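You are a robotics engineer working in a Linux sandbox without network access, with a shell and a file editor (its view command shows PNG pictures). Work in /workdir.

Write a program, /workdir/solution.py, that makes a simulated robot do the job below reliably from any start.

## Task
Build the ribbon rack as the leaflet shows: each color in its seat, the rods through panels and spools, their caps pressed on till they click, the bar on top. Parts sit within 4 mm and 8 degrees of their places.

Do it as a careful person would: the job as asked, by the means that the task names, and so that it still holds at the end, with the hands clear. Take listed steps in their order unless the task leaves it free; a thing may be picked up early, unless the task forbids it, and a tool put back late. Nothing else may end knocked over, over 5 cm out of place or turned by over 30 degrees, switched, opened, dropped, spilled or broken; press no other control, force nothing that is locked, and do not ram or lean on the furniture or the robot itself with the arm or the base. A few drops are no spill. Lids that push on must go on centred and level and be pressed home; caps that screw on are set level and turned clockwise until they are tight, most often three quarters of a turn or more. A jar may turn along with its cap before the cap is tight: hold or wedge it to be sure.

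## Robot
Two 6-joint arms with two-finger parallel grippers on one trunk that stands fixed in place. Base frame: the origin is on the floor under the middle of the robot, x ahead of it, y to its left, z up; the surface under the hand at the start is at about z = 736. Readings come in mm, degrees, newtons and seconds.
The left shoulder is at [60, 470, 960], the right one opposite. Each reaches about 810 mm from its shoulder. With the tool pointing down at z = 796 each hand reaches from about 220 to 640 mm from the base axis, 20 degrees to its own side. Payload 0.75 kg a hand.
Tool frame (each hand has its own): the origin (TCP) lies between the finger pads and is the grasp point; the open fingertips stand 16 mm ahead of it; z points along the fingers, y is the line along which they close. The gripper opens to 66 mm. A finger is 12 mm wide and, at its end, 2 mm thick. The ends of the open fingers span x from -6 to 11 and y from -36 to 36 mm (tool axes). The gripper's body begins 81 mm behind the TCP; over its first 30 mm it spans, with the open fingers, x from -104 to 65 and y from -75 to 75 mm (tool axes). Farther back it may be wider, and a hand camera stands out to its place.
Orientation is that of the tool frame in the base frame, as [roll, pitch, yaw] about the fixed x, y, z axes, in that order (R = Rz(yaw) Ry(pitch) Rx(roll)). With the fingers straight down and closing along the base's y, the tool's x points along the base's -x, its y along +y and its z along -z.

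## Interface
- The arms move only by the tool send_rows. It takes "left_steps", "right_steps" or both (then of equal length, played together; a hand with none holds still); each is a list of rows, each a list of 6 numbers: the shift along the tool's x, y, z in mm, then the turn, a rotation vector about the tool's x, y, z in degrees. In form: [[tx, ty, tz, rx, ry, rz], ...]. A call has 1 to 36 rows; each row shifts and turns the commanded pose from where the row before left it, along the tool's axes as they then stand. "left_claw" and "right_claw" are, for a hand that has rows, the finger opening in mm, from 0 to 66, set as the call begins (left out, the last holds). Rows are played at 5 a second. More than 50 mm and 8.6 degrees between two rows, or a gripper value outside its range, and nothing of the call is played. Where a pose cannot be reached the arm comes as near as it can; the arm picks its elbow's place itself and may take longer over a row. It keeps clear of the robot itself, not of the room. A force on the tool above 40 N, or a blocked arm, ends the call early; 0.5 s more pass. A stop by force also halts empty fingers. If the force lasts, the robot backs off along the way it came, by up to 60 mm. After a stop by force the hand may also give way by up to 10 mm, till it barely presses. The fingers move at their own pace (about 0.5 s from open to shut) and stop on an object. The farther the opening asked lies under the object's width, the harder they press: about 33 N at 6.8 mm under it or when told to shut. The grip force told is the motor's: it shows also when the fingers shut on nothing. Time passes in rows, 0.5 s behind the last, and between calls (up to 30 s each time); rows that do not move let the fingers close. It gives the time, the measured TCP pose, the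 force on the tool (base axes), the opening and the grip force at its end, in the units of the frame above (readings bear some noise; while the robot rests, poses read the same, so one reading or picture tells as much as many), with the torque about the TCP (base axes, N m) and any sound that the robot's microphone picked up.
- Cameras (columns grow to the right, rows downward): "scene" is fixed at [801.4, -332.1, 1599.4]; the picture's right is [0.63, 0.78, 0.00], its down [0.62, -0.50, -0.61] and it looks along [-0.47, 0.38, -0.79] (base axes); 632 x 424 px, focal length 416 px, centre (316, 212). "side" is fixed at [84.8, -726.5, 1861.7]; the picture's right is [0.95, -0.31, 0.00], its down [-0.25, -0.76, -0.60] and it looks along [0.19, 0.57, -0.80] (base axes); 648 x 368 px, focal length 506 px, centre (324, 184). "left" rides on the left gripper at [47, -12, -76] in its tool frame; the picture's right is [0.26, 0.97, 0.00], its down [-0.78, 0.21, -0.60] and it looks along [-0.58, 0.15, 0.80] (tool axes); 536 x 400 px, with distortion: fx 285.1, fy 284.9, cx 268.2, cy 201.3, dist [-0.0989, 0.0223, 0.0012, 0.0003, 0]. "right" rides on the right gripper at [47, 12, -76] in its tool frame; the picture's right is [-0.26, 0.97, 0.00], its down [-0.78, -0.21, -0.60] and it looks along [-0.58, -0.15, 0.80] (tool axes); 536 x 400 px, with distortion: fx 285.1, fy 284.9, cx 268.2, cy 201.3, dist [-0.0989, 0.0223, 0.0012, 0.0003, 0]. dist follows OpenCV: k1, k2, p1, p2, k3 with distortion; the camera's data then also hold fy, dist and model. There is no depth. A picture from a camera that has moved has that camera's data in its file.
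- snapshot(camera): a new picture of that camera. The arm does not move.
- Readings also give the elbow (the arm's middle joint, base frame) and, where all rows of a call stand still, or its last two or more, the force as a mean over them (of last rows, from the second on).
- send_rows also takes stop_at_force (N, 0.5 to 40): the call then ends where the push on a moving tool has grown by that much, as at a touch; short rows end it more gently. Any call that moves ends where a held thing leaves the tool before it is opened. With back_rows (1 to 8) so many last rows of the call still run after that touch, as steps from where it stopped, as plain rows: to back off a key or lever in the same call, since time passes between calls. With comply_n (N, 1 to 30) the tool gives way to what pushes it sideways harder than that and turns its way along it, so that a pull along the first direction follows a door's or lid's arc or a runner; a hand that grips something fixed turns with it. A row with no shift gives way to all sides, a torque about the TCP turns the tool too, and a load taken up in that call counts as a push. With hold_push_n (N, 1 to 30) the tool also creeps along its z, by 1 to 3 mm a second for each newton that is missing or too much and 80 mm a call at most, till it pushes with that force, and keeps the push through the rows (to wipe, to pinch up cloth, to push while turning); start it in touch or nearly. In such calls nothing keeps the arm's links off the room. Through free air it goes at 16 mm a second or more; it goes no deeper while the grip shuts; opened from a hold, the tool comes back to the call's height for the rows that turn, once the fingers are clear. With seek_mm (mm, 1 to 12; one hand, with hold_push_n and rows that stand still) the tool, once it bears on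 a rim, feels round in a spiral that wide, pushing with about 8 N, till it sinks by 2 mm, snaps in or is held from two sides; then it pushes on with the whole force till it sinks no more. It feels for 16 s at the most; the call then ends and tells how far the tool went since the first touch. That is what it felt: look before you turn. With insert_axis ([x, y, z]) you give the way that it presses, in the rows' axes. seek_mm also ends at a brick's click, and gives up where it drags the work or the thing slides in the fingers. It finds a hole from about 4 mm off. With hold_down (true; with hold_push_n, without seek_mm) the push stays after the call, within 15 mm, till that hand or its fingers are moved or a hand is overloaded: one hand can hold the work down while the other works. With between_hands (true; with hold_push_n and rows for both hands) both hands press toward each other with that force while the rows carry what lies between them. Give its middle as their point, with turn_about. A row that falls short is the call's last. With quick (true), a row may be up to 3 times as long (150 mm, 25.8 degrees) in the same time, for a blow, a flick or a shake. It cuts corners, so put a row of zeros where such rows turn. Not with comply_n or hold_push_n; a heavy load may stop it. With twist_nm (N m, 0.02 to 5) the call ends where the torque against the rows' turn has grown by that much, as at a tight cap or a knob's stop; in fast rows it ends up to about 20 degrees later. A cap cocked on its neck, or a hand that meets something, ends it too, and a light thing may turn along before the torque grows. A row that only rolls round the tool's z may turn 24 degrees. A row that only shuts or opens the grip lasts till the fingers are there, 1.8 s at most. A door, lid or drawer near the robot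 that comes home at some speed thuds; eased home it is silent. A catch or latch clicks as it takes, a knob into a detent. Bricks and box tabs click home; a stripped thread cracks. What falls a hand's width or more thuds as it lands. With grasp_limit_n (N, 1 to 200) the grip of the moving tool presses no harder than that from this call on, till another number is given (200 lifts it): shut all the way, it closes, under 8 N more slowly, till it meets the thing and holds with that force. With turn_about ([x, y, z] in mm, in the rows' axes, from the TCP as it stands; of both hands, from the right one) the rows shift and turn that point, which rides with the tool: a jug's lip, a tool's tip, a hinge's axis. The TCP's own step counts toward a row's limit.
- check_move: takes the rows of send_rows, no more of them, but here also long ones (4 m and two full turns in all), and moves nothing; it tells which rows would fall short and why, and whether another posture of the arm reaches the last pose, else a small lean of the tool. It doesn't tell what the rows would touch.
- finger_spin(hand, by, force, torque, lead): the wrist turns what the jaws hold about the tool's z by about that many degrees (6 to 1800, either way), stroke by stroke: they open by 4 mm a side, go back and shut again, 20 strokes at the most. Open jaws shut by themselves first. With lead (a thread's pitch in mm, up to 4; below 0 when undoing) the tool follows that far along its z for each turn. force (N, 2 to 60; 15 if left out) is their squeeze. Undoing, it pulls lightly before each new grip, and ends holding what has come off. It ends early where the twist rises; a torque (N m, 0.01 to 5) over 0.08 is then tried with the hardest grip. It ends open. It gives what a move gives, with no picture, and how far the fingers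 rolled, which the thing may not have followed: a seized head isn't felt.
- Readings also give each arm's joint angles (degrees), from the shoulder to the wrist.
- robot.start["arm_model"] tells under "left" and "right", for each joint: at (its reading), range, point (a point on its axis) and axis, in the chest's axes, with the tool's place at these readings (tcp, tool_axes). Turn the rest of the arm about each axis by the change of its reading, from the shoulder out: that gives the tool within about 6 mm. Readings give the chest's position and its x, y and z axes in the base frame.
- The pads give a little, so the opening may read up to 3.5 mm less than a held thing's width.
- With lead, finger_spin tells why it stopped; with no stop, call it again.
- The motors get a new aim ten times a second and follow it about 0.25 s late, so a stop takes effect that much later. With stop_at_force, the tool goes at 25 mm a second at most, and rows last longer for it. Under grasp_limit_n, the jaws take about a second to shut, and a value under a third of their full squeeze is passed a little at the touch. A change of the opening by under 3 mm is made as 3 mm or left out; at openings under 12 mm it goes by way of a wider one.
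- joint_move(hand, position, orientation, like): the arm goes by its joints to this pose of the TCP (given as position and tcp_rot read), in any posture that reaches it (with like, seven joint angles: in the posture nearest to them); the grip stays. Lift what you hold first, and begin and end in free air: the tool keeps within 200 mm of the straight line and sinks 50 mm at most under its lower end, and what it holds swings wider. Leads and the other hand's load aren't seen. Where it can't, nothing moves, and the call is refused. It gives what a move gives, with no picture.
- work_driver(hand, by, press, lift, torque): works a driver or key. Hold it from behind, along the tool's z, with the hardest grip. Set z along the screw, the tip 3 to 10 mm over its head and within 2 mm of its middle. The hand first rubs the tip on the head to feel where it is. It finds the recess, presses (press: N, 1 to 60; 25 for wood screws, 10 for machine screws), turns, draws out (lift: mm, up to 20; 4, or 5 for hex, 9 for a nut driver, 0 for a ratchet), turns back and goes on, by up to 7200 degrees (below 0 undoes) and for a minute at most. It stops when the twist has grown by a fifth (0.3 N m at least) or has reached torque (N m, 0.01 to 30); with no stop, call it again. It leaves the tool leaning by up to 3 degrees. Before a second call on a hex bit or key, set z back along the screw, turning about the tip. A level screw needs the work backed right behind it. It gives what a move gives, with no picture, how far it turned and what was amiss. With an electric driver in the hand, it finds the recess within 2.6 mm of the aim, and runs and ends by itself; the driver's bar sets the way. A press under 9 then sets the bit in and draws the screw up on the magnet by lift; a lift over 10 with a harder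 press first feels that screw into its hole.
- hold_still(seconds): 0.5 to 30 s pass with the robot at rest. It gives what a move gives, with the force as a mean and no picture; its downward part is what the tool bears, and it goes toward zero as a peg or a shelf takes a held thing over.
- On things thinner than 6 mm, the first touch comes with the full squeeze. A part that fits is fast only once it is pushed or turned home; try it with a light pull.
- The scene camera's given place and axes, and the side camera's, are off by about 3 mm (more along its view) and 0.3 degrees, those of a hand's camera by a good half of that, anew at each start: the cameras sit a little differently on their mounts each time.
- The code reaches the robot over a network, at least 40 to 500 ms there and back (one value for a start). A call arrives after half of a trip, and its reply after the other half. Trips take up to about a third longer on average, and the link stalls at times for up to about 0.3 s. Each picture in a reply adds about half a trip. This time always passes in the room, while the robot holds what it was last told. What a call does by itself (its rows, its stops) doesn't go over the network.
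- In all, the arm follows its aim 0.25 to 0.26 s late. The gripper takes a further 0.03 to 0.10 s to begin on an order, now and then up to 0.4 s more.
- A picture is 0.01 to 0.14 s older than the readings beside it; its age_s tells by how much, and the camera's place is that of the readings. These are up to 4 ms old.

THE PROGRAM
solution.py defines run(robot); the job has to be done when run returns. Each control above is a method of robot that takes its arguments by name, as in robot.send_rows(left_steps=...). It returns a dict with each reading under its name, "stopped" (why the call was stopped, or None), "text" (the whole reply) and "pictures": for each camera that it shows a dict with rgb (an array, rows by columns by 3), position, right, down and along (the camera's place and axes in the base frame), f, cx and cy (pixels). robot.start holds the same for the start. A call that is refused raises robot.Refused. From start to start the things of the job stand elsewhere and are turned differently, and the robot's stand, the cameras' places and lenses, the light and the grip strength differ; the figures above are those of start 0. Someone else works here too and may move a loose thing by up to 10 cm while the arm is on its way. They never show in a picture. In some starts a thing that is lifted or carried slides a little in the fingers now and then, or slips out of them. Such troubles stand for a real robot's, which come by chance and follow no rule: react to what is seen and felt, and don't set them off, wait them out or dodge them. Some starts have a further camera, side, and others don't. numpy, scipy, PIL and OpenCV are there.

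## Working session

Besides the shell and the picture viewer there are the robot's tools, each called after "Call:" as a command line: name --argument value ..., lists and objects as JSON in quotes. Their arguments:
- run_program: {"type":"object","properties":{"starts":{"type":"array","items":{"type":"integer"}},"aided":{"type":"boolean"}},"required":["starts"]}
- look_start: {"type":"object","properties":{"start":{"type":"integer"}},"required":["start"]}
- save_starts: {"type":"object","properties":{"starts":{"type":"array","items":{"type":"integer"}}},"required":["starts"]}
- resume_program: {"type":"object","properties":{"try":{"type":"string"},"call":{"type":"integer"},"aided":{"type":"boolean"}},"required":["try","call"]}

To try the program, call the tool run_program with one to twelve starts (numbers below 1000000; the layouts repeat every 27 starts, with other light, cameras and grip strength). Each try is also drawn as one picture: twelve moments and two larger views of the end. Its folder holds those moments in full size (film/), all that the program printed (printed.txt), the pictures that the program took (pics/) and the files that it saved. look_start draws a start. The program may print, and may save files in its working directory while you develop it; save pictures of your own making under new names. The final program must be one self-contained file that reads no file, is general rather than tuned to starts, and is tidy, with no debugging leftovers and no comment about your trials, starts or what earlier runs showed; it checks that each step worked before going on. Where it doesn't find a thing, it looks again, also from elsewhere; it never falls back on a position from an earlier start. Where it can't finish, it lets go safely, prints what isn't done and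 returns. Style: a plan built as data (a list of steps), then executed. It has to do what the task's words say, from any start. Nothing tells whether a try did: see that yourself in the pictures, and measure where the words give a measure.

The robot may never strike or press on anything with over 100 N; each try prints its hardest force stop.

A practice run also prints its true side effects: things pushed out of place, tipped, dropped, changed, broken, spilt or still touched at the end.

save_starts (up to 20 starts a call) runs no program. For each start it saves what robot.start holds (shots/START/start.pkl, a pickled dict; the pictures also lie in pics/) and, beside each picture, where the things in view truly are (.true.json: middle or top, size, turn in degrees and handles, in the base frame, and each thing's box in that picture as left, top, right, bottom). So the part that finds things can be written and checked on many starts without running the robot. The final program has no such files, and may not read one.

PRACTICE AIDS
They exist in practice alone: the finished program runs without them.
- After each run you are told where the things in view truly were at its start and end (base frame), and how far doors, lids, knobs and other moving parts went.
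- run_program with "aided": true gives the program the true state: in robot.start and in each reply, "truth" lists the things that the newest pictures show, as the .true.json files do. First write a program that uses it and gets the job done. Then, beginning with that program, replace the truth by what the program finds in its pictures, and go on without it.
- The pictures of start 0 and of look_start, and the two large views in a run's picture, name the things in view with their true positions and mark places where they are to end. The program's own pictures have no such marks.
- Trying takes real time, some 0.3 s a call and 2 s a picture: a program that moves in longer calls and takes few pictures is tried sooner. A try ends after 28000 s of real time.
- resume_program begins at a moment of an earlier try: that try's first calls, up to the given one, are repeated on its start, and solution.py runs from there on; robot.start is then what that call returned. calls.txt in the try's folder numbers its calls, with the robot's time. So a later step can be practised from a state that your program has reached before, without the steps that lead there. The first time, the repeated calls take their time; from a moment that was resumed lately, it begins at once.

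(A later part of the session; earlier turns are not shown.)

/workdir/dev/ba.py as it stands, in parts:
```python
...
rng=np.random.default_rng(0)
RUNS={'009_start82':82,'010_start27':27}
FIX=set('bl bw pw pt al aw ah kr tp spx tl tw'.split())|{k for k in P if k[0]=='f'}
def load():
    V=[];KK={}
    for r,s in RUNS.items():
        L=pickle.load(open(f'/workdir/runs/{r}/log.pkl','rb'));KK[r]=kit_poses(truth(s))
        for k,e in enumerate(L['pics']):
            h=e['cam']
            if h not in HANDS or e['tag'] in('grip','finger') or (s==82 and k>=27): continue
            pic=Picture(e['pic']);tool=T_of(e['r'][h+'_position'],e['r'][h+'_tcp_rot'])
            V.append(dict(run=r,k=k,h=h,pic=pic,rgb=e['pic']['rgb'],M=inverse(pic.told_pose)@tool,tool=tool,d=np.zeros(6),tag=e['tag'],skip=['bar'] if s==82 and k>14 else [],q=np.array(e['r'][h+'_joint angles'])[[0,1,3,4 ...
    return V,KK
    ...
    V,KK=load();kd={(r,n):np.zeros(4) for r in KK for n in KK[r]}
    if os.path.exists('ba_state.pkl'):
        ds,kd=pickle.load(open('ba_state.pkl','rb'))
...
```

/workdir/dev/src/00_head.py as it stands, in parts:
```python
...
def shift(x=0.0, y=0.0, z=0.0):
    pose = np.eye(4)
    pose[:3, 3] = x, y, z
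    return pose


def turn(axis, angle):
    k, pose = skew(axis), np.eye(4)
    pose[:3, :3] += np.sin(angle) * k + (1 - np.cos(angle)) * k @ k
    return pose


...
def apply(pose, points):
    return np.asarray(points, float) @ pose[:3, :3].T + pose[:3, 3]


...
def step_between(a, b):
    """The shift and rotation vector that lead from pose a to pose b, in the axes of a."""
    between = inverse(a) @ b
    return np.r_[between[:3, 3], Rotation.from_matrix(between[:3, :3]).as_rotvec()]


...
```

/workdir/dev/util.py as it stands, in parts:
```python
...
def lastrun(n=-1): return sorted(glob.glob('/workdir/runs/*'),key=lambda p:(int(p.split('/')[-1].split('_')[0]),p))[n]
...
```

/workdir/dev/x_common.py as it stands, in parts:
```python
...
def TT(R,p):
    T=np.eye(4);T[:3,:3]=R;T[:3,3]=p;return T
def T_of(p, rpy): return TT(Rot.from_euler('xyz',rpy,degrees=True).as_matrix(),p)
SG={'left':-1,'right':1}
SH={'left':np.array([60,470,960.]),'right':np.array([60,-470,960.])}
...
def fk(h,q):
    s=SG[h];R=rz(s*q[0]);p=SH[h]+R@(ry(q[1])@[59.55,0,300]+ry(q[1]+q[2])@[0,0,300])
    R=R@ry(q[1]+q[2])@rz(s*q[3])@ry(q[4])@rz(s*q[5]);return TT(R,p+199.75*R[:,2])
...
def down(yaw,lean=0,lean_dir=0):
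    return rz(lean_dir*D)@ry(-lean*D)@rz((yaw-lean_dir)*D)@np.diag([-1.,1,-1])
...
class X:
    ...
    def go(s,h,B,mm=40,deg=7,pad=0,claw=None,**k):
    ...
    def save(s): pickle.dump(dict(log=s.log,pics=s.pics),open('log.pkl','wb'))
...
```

View /workdir/v/a.png

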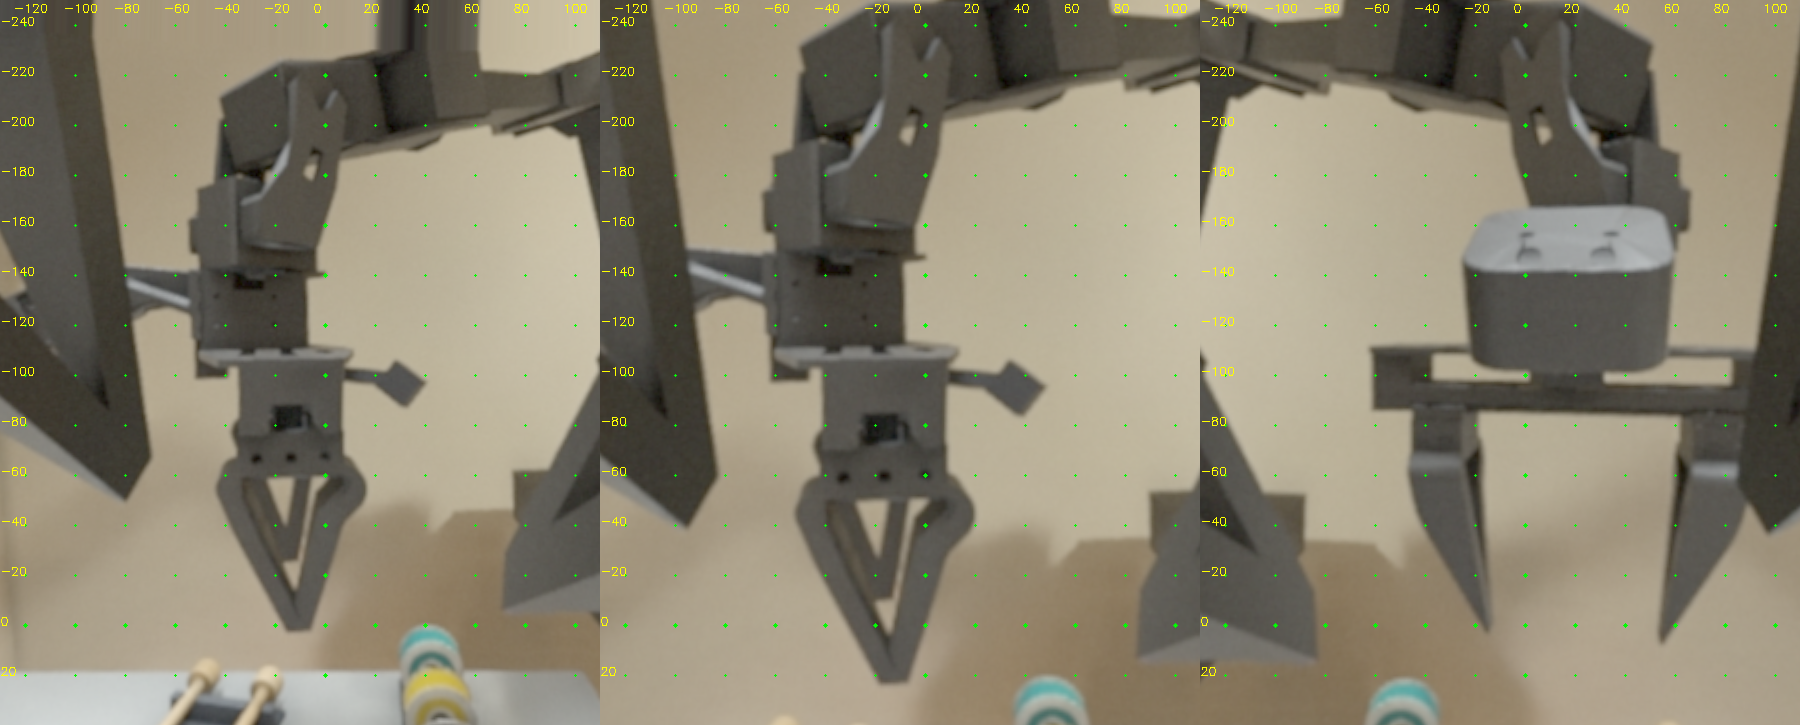

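```bash
cd /workdir/dev; export OMP_NUM_THREADS=1 OPENBLAS_NUM_THREADS=1; cat > armfit.py <<'E'
from ba import *
import x_common as xc
np.set_printoptions(precision=2,suppress=True,linewidth=200)
V,KK=load();ds,kd=pickle.load(open('ba_state.pkl','rb'))
def frames(h,q):
    s=xc.SG[h];T=shift(*xc.SH[h]);out=[]
    for off,ax,a in zip(((0,0,0),(0,0,0),(59.55,0,300),(0,0,200),(0,0,100),(0,0,104.7)),(s*Z,Y,Y,s*Z,Y,s*Z),q):
        T=T@shift(*off)@turn(ax,a);out.append((T,T[:3,:3]@ax))
    return out,T@shift(0,0,95.05)
def grav(h,q):
    fr,T=frames(h,q);m=[(1,.8,(20,0,200)),(2,.32,(0,0,100)),(3,.41,(0,0,50)),(4,.12,(0,0,45)),(5,.55,(-5,0,0))]
    return np.array([sum(fr[j][1]@np.cross(apply(fr[i][0],c)-fr[j][0][:3,3],-9.81e-3*kg*Z) for i,kg,c in m if i>=j) for j in range(6)])
for run,h in (('009_start82','left'),('010_start27','right')):
    L=pickle.load(open(f'/workdir/runs/{run}/log.pkl','rb'))
    ts=[l['r']['t'] for l in L['log']];Q=np.array([l['r'][h+'_joint angles'] for l in L['log']])[:,[0,1,3,4,5,6]]
    for use in ('o','og','ogb'):
        A=[];b=[]
        for v,d in zip(V,ds):
            if (v['run'],v['h'])!=(run,h) or (run[2]=='9' and v['k']==14): continue
            n=ts.index(L['pics'][v['k']]['r']['t']);s=np.zeros(6)
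            for i in range(1,n+1): s=np.clip(s+(Q[i]-Q[i-1])/.25,-1,1)
            q=v['q'];J=np.array([step_between(xc.fk(h,q),xc.fk(h,q+1e-6*e))/1e-6 for e in np.eye(6)]).T*DEG
            A.append(np.c_[J,J*grav(h,q)*('g' in use),J*s*('b' in use),np.eye(6)[:,:3]]);b.append(d)
        W=1/np.array([.6]*3+[.25*DEG]*3);A=np.array(A);b=np.array(b);AW=(A*W[:,None]).reshape(-1,21);bw=(b*W).ravel()
        pr=np.r_[[2]*6,[.3,.3,.3,1,1,1],[.3]*6,[1.5]*3]
        x=np.linalg.solve(AW.T@AW+np.diag(1/pr**2),AW.T@bw);r=(b-A@x)/[1,1,1,DEG,DEG,DEG]
        print(run,use,'off',x[:6],'g',x[6:12],'b',x[12:18],'m',x[18:],'res',r.std(0))
    print('raw',b.mean(0)/[1,1,1,DEG,DEG,DEG],b.std(0)/[1,1,1,DEG,DEG,DEG])
E
python3 armfit.py
```

```text
009_start82 o off [-0.36 -0.2   0.2   0.89 -0.56  2.45] g [0. 0. 0. 0. 0. 0.] b [0. 0. 0. 0. 0. 0.] m [ 1.23  1.61 -0.92] res [1.13 1.03 0.68 0.3  0.3  0.24]
009_start82 og off [-0.35 -0.48 -0.16  0.88 -0.44  2.46] g [0.   0.02 0.14 0.82 0.37 0.04] b [0. 0. 0. 0. 0. 0.] m [1.13 1.62 0.02] res [1.   0.95 0.66 0.31 0.32 0.21]
009_start82 ogb off [-0.37 -0.54 -0.17  0.87 -0.29  2.45] g [0.   0.02 0.16 0.64 0.3  0.05] b [ 0.08  0.02 -0.    0.04  0.15  0.12] m [0.83 1.63 0.27] res [0.96 0.9  0.59 0.29 0.32 0.2 ]
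raw [ 0.51  1.46 -1.33  0.46 -0.46 -3.06] [1.23 1.16 1.15 0.81 0.58 0.41]
010_start27 o off [ 0.89  0.91 -1.58 -2.8   2.6  -4.25] g [0. 0. 0. 0. 0. 0.] b [0. 0. 0. 0. 0. 0.] m [-3.55  0.99  2.41] res [1.21 1.36 1.09 0.21 0.18 0.14]
010_start27 og off [ 0.9   1.78 -1.34 -2.85  2.51 -4.21] g [ 0.   -0.11 -0.1  -0.74 -0.02  0.03] b [0. 0. 0. 0. 0. 0.] m [-3.57  1.03  1.25] res [1.11 1.22 0.62 0.25 0.22 0.12]
010_start27 ogb off [ 0.91  1.83 -1.36 -2.85  2.43 -4.21] g [ 0.   -0.11 -0.1  -0.39 -0.04  0.03] b [-0.06 -0.02  0.01  0.03 -0.05 -0.08] m [-3.32  1.12  1.05] res [1.14 1.16 0.59 0.25 0.21 0.1 ]
raw [-2.96  0.47  2.02  0.3   1.21 -6.27] [2.53 1.75 1.56 2.58 1.68 0.91]
```

```bash
cd /workdir && cat > dev/x3.py <<'E'
def run(robot):
    x=X(robot);h='right'
    def rec(tag): x.log[-1]['tag']=tag
    for i in range(2): x.go(h,x.cmd[h],pad=1);rec('still')
    T=TT(down(0,10,10),[560,-430,830]);x.go(h,T,pad=2,claw=0);rec('T')
    for ax in range(3):
        for a in list(np.arange(-8,-4.1,.3)):
            if a==-8: U=T.copy();U[ax,3]-=25;x.go(h,U)
            U=T.copy();U[ax,3]+=a;x.go(h,U);rec('lin%d'%ax)
    for ax in (1,2):
        for a in list(np.arange(-1,0.6,.12)):
            if a==-1: x.go(h,T@TT(Rot.from_rotvec(np.eye(3)[ax]*-4*D).as_matrix(),[0,0,0]))
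            x.go(h,T@TT(Rot.from_rotvec(np.eye(3)[ax]*a*D).as_matrix(),[0,0,0]));rec('rot%d'%ax)
    U=T.copy();U[2,3]=790;x.go(h,U)
    for z in range(776,738,-2):
        U=T.copy();U[2,3]=z;x.go(h,U,pad=2);rec('press')
        if x.r['stopped']: break
    U=T.copy();U[2,3]=800;x.go(h,U);rec('up')
    U=T.copy();U[2,3]=785;x.go(h,U);rec('up')
    U=T.copy();U[2,3]=725;x.go(h,U,mm=4,stop_at_force=8);rec('stop');print(x.r['stopped'],[l for l in x.r['text'].split('\n') if 'left' not in l])
    x.go(h,U,pad=2);rec('stop')
    U=T.copy();U[2,3]=765;x.go(h,U);rec('stop')
    x.save()
E
cat dev/x_common.py dev/x3.py > solution.py
```

```text
(no output)
```

Call:
run_program --starts '[27]' --aided true

```text
start 27: the program ran to its end; ended at 118 s after 103 calls; force stops 0; side effects: none; picture: runs/011_start27/film.png
truly, at the start (base frame, mm): oak rack base middle [415.0, -81.0, 759.0], turned -98.0 degrees; red ribbon spool middle [323.0, 129.0, 772.0], turned -179.0 degrees; orange ribbon spool middle [343.0, -358.0, 772.0], turned -178.0 degrees; yellow ribbon spool middle [322.0, 233.0, 772.0], turned -179.0 degrees; green ribbon spool middle [340.0, -254.0, 772.0], turned -178.0 degrees; blue ribbon spool middle [347.0, -462.0, 772.0], turned -178.0 degrees; purple ribbon spool middle [324.0, 78.0, 772.0], turned -179.0 degrees; pink ribbon spool middle [345.0, -410.0, 772.0], turned -178.0 degrees; teal ribbon spool middle [322.0, 285.0, 772.0], turned -179.0 degrees; brown ribbon spool middle [342.0, -306.0, 772.0], turned -178.0 degrees; black ribbon spool middle [323.0, 181.0, 772.0], turned -179.0 degrees; white end panel middle [455.0, -306.0, 795.0], turned -70.0 degrees; white end panel middle [473.0, -353.0, 795.0],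 turned -70.0 degrees; wooden rod middle [462.0, 190.0, 763.0], turned -168.0 degrees; wooden rod middle [513.0, 200.0, 763.0], turned -168.0 degrees; oak tie bar middle [546.0, -155.0, 752.0], turned -74.0 degrees
truly, at the end (base frame, mm): oak rack base middle [415.0, -81.0, 759.0], turned -98.0 degrees; red ribbon spool middle [323.0, 129.0, 772.0], turned -179.0 degrees; orange ribbon spool middle [343.0, -358.0, 772.0], turned -178.0 degrees; yellow ribbon spool middle [322.0, 233.0, 772.0], turned -179.0 degrees; green ribbon spool middle [340.0, -254.0, 772.0], turned -178.0 degrees; blue ribbon spool middle [347.0, -462.0, 772.0], turned -178.0 degrees; purple ribbon spool middle [324.0, 78.0, 772.0], turned -179.0 degrees; pink ribbon spool middle [345.0, -410.0, 772.0], turned -178.0 degrees; teal ribbon spool middle [322.0, 285.0, 772.0], turned -179.0 degrees; brown ribbon spool middle [342.0, -306.0, 772.0], turned -178.0 degrees; black ribbon spool middle [323.0, 181.0, 772.0], turned -179.0 degrees; white end panel middle [455.0, -310.0, 795.0], turned -67.0 degrees; white end panel middle [474.0, -356.0, 795.0], turned -67.0 degrees; wooden rod middle [462.0, 190.0, 763.0], turned -168.0 degrees; wooden rod middle [513.0, 200.0, 763.0], turned -168.0 degrees; oak tie bar middle [546.0, -155.0, 752.0], turned -74.0 degrees
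STOP stopped in row 8 (right hand): the force on the tool changed by as much as was asked; the commanded pose now lies on the row's line, as far along as the tool got
stopped in row 8 (right hand): the force on the tool changed by as much as was asked; the commanded pose now lies on the row's line, as far along as the tool got ['t: 115.0', 'right_position: [565.6, -430.6, 769.4]', 'right_tcp_rot: [178.3, 10.2, 180.0]', 'right_ft_force: [1.2, 0.9, 2.9]', 'right_wrist_torque: [-0.07, 0.13, 0.0]', 'right_gripper_width: 0.0', 'right_grip_force: 25.4', 'right_joint angles: [4.1, 39.6, 0.0, 89.0, 1.5, 41.2, 2.8]', 'right_elbow: [297.1, -453.0, 1152.9]', "right joints allow a turn about the tool's z of: [170.0, -170.0]", 'chest position: [-0.2, 0.1, 959.8]', 'chest axes: [[1.0, 0.0, 0.0001], [0.0, 1.0, -0.0001], [-0.0001, 0.0001, 1.0]]', "stopped in row 8 (right hand): the force on the tool changed by as much as was asked; the commanded pose now lies on the row's line, as far along as the tool got"]
```

```bash
cd /workdir/dev; python3 - <<'E'
from util import *
from x_common import *
np.set_printoptions(precision=1,linewidth=250)
L=pickle.load(open(lastrun()+'/log.pkl','rb'));h='right'
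tags=[]
for l in L['log']:
    if l.get('tag') and l['tag'] not in tags: tags.append(l['tag'])
for t in tags:
    ls=[l for l in L['log'] if l.get('tag')==t]
    P=np.array([l['r'][h+'_position'] for l in ls]);C=np.array([l['cmd'][:3,3] for l in ls]);F=np.array([l['r'].get(h+'_mean force',l['r'][h+'_ft_force']) for l in ls])
    R=np.array([Rot.from_matrix(ls[0]['cmd'][:3,:3].T@T_of(P[0],l['r'][h+'_tcp_rot'])[:3,:3]).as_rotvec()/D for l in ls])
    print(t)
    if t[:3]=='lin': print((P-C[0]).T)
    elif t[:3]=='rot': print(R[:,int(t[3])])
    else: print(np.c_[C[:,2],P-C,F].T)
E
```

```text
still
[[1073.5 1073.5]
 [   0.     0. ]
 [  -0.1   -0.1]
 [   0.     0. ]
 [  -1.3   -1.4]
 [  -0.1   -0.5]
 [  -1.3   -1.3]]
T
[[830. ]
 [ -4.2]
 [  1. ]
 [  0. ]
 [ -8. ]
 [ -0.1]
 [  0.6]]
lin0
[[-3.7 -2.3 -2.3 -2.3 -1.6 -1.8 -0.5 -0.3 -0.3  0.7  0.8  0.8  0.8  1.8]
 [ 0.4  0.6  0.6  0.6  0.6  0.5  0.5  0.5  0.5  0.8  0.8  0.8  0.8  0.7]
 [ 0.  -0.6 -0.7 -0.7 -1.2 -1.2 -0.6 -0.6 -0.6 -1.  -1.  -1.  -1.  -1.2]]
lin1
[[-2.7 -2.2 -2.2 -2.2 -2.3 -2.3 -2.3 -2.3 -2.3 -2.3 -2.4 -2.4 -2.4 -2.4]
 [-0.7 -0.7 -0.7 -0.7 -0.8 -0.8 -0.8 -0.8 -0.2 -0.2  0.4  0.4  0.9  0.9]
 [-0.7 -1.1 -1.1 -1.1 -1.1 -1.1 -1.1 -1.1 -1.1 -1.1 -1.3 -1.3 -1.3 -1.3]]
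lin2
[[ -4.2  -5.   -5.   -5.   -5.   -5.   -5.   -5.1  -5.1  -5.2  -5.2  -5.2  -5.3  -5.3]
 [ -2.3  -2.4  -2.4  -2.4  -2.5  -2.5  -2.5  -2.5  -2.5  -2.4  -2.4  -2.4  -2.4  -2.4]
 [-11.8 -12.  -12.  -12.  -11.6 -11.6 -11.6 -11.6 -11.6 -10.6 -10.6 -10.6 -10.  -10. ]]
rot1
[0.2 0.3 0.3 0.8 0.8 0.8 0.8 1.2 1.2 1.2 1.2 1.7 1.6 2. ]
rot2
[-0.1 -0.1 -0.1  0.2  0.2  0.2  0.2  0.5  0.6  0.7  1.1  1.1  1.1  1.4]
press
[[776.  774.  772.  770.  768.  766.  764.  762.  760.  758.  756.  754.  752.  750.  748.  746.  744.  742.  740. ]
 [  4.2   4.1   3.2   3.6   3.6   3.3   3.5   3.7   4.    4.2   4.8   5.    5.3   5.8   6.5   7.1   7.6   8.3   9.2]
 [ -0.9  -1.   -1.4  -1.   -1.3  -1.3  -1.2  -1.2  -1.1  -1.1  -1.3  -1.2  -0.9  -0.8  -0.8  -0.7  -0.6  -0.9  -0.5]
 [  4.3   4.4   3.5   3.    2.6   3.6   5.4   7.3   9.1  10.9  13.   14.9  16.6  18.6  20.6  22.6  24.6  26.4  28.5]
 [  1.7   1.6  -0.6  -0.6  -0.7  -1.4  -2.8  -4.9  -7.5  -9.4  -8.7 -12.  -14.  -13.5 -16.2 -19.4 -18.9 -19.7 -20.3]
 [  0.2   0.3  -0.1   0.4  -0.1  -0.1  -0.7  -0.5  -1.   -1.3  -1.1  -0.8  -1.   -1.   -0.8  -1.   -0.9  -1.6  -1.3]
 [  2.4   2.5   2.6   2.5   2.4   3.2   5.8   9.2  12.8  15.4  17.8  19.7  22.1  24.1  26.5  28.8  30.8  32.7  34.2]]
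up
[[800.  785. ]
 [ -0.6   4.6]
 [ -1.2  -0.7]
 [-11.4   3. ]
 [  2.8  -0.4]
 [  0.    0.7]
 [ -3.7   2.6]]
stop
[[725.  725.  765. ]
 [  5.6   5.6  -0.4]
 [ -0.6  -0.6  -1.2]
 [ 44.4  44.4  33.6]
 [  1.2   1.6  -0.6]
 [  0.9   0.5  -0.4]
 [  2.9   3.3  -3.8]]
```

```bash
cd /workdir; ls; ls dev dev/src runs; cat dev/src/00_head.py dev/src/10_solids.py
```

```text
dev
pics
runs
shots
solution.py
start0
v
dev:
armfit.py
ba.py
ba_state.pkl
cams82.pkl
dims.json
fing.json
fing.py
kin.py
meas0.py
pm.py
src
util.py
x1.py
x2.py
x3.py
x_common.py

dev/src:
00_head.py
10_solids.py
30_picture.py

runs:
003_start0
007_start28
008_start82
009_start82
010_start27
011_start27
"""Builds the ribbon rack with two soft arms.

The cameras' pictures are matched against models of the parts; one Kalman filter holds the places of
all things together with the errors of the arms and the cameras. The job is the list PLAN at the end
of this file. Lengths are in mm, angles in radians, forces in N.
"""
import itertools

import cv2
import numpy as np
from scipy.spatial.transform import Rotation

DEG = np.pi / 180
X, Y, Z = np.eye(3)
HANDS = ("left", "right")


class Trouble(Exception):
    """A step did not work out."""


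# ---------------------------------------------------------------------------------------------------
# Rigid motions

def unit(v):
    return v / np.maximum(np.linalg.norm(v, axis=-1, keepdims=True), 1e-12)


def skew(v):
    return np.array([[0, -v[2], v[1]], [v[2], 0, -v[0]], [-v[1], v[0], 0]], float)


def shift(x=0.0, y=0.0, z=0.0):
    pose = np.eye(4)
    pose[:3, 3] = x, y, z
    return pose


def turn(axis, angle):
    k, pose = skew(axis), np.eye(4)
    pose[:3, :3] += np.sin(angle) * k + (1 - np.cos(angle)) * k @ k
    return pose


def inverse(pose):
    back = np.eye(4)
    back[:3, :3] = pose[:3, :3].T
    back[:3, 3] = -pose[:3, 3] @ pose[:3, :3]
    return back


def apply(pose, points):
    return np.asarray(points, float) @ pose[:3, :3].T + pose[:3, 3]


def from_step(step):
    """The pose that a shift followed by a rotation vector leads to."""
    pose = turn(unit(np.asarray(step[3:], float)), np.linalg.norm(step[3:]))
    pose[:3, 3] = step[:3]
    return pose


def step_between(a, b):
    """The shift and rotation vector that lead from pose a to pose b, in the axes of a."""
    between = inverse(a) @ b
    return np.r_[between[:3, 3], Rotation.from_matrix(between[:3, :3]).as_rotvec()]


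def gap_between(a, b):
    """Distance and angle between two poses."""
    step = step_between(a, b)
    return np.linalg.norm(step[:3]), np.linalg.norm(step[3:])


def adjoint(pose):
    """Maps a small step in the axes of the pose to the same motion in the axes that it is given in."""
    out = np.zeros((6, 6))
    out[:3, :3] = out[3:, 3:] = pose[:3, :3]
    out[:3, 3:] = skew(pose[:3, 3]) @ pose[:3, :3]
    return out


def heading(pose):
    return np.arctan2(pose[1, 0], pose[0, 0])


# ---------------------------------------------------------------------------------------------------
# Shapes

class Solid:
    """A convex solid spanned between two parallel polygons with equally many corners."""

    def __init__(self, first, second, stuff):
        a, b = np.array(first, float), np.array(second, float)
        a_next, b_next = np.roll(a, -1, 0), np.roll(b, -1, 0)
        self.stuff = stuff
        self.corners = np.vstack([a, b])
        self.middle = self.corners.mean(0)
        self.radius = np.linalg.norm(self.corners - self.middle, axis=1).max()
        lid = np.cross(a[1] - a[0], a[2] - a[0])
        normals = unit(np.vstack([np.cross(b_next - a, b - a_next), lid, lid]))
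        on_face = np.vstack([a, a[0], b[0]])
        self.normals = normals * np.sign(np.sum(normals * (on_face - self.middle), 1))[:, None]
        self.offsets = np.sum(self.normals * on_face, 1)
        sides, lids = self.normals[:-2], np.repeat(self.normals[-2:], len(a), 0)
        self.edges = np.stack([np.vstack([a, b, a]), np.vstack([a_next, b_next, b]),
                               np.vstack([sides] * 3), np.vstack([lids, np.roll(sides, 1, 0)])], 1)

    def hit(self, eye, rays):
        """Where unit rays from the eye enter the solid (infinite if they miss), and the normals there."""
        slopes = rays @ self.normals.T
        slopes[np.abs(slopes) < 1e-9] = 1e-9
        reach = (self.offsets - self.normals @ eye) / slopes
        entries = np.where(slopes < 0, reach, -np.inf)
        face = entries.argmax(1)
        entry = entries[np.arange(len(rays)), face]
        leave = np.where(slopes > 0, reach, np.inf).min(1)
        return np.where((entry < leave) & (entry > 0), entry, np.inf), self.normals[face]


def prism(x0, x1, outline, stuff):
    return Solid([(x0, y, z) for y, z in outline], [(x1, y, z) for y, z in outline], stuff)


def box(xs, ys, zs, stuff):
    return prism(*xs, [(ys[0], zs[0]), (ys[1], zs[0]), (ys[1], zs[1]), (ys[0], zs[1])], stuff)


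def drum(x0, x1, radius, stuff, y=0.0, z=0.0, end_radius=None):
    """A cylinder or cone along x, as a polygon of the same mean radius."""
    count = 32 if radius > 12 else 20
    angles = np.arange(count) * 2 * np.pi / count
    circle = np.c_[0 * angles, np.cos(angles), np.sin(angles)] * (1 + (np.pi / count) ** 2 / 4)
    return Solid(circle * radius + (x0, y, z), circle * (end_radius or radius) + (x1, y, z), stuff)


class Shape:
    """Solids that move together. Edges of 'bulk' solids are not looked for: these only hide others."""

    def __init__(self, solids):
        self.solids = solids
        self.middles = np.array([s.middle for s in solids])
        self.radii = np.array([s.radius for s in solids])
        self.corners = np.vstack([s.corners for s in solids])
        self.edges = np.vstack([np.zeros((0, 4, 3))] + [s.edges for s in solids if s.stuff != "bulk"])
        self.sharp = np.sum(self.edges[:, 2] * self.edges[:, 3], 1) < np.cos(25 * DEG)
```

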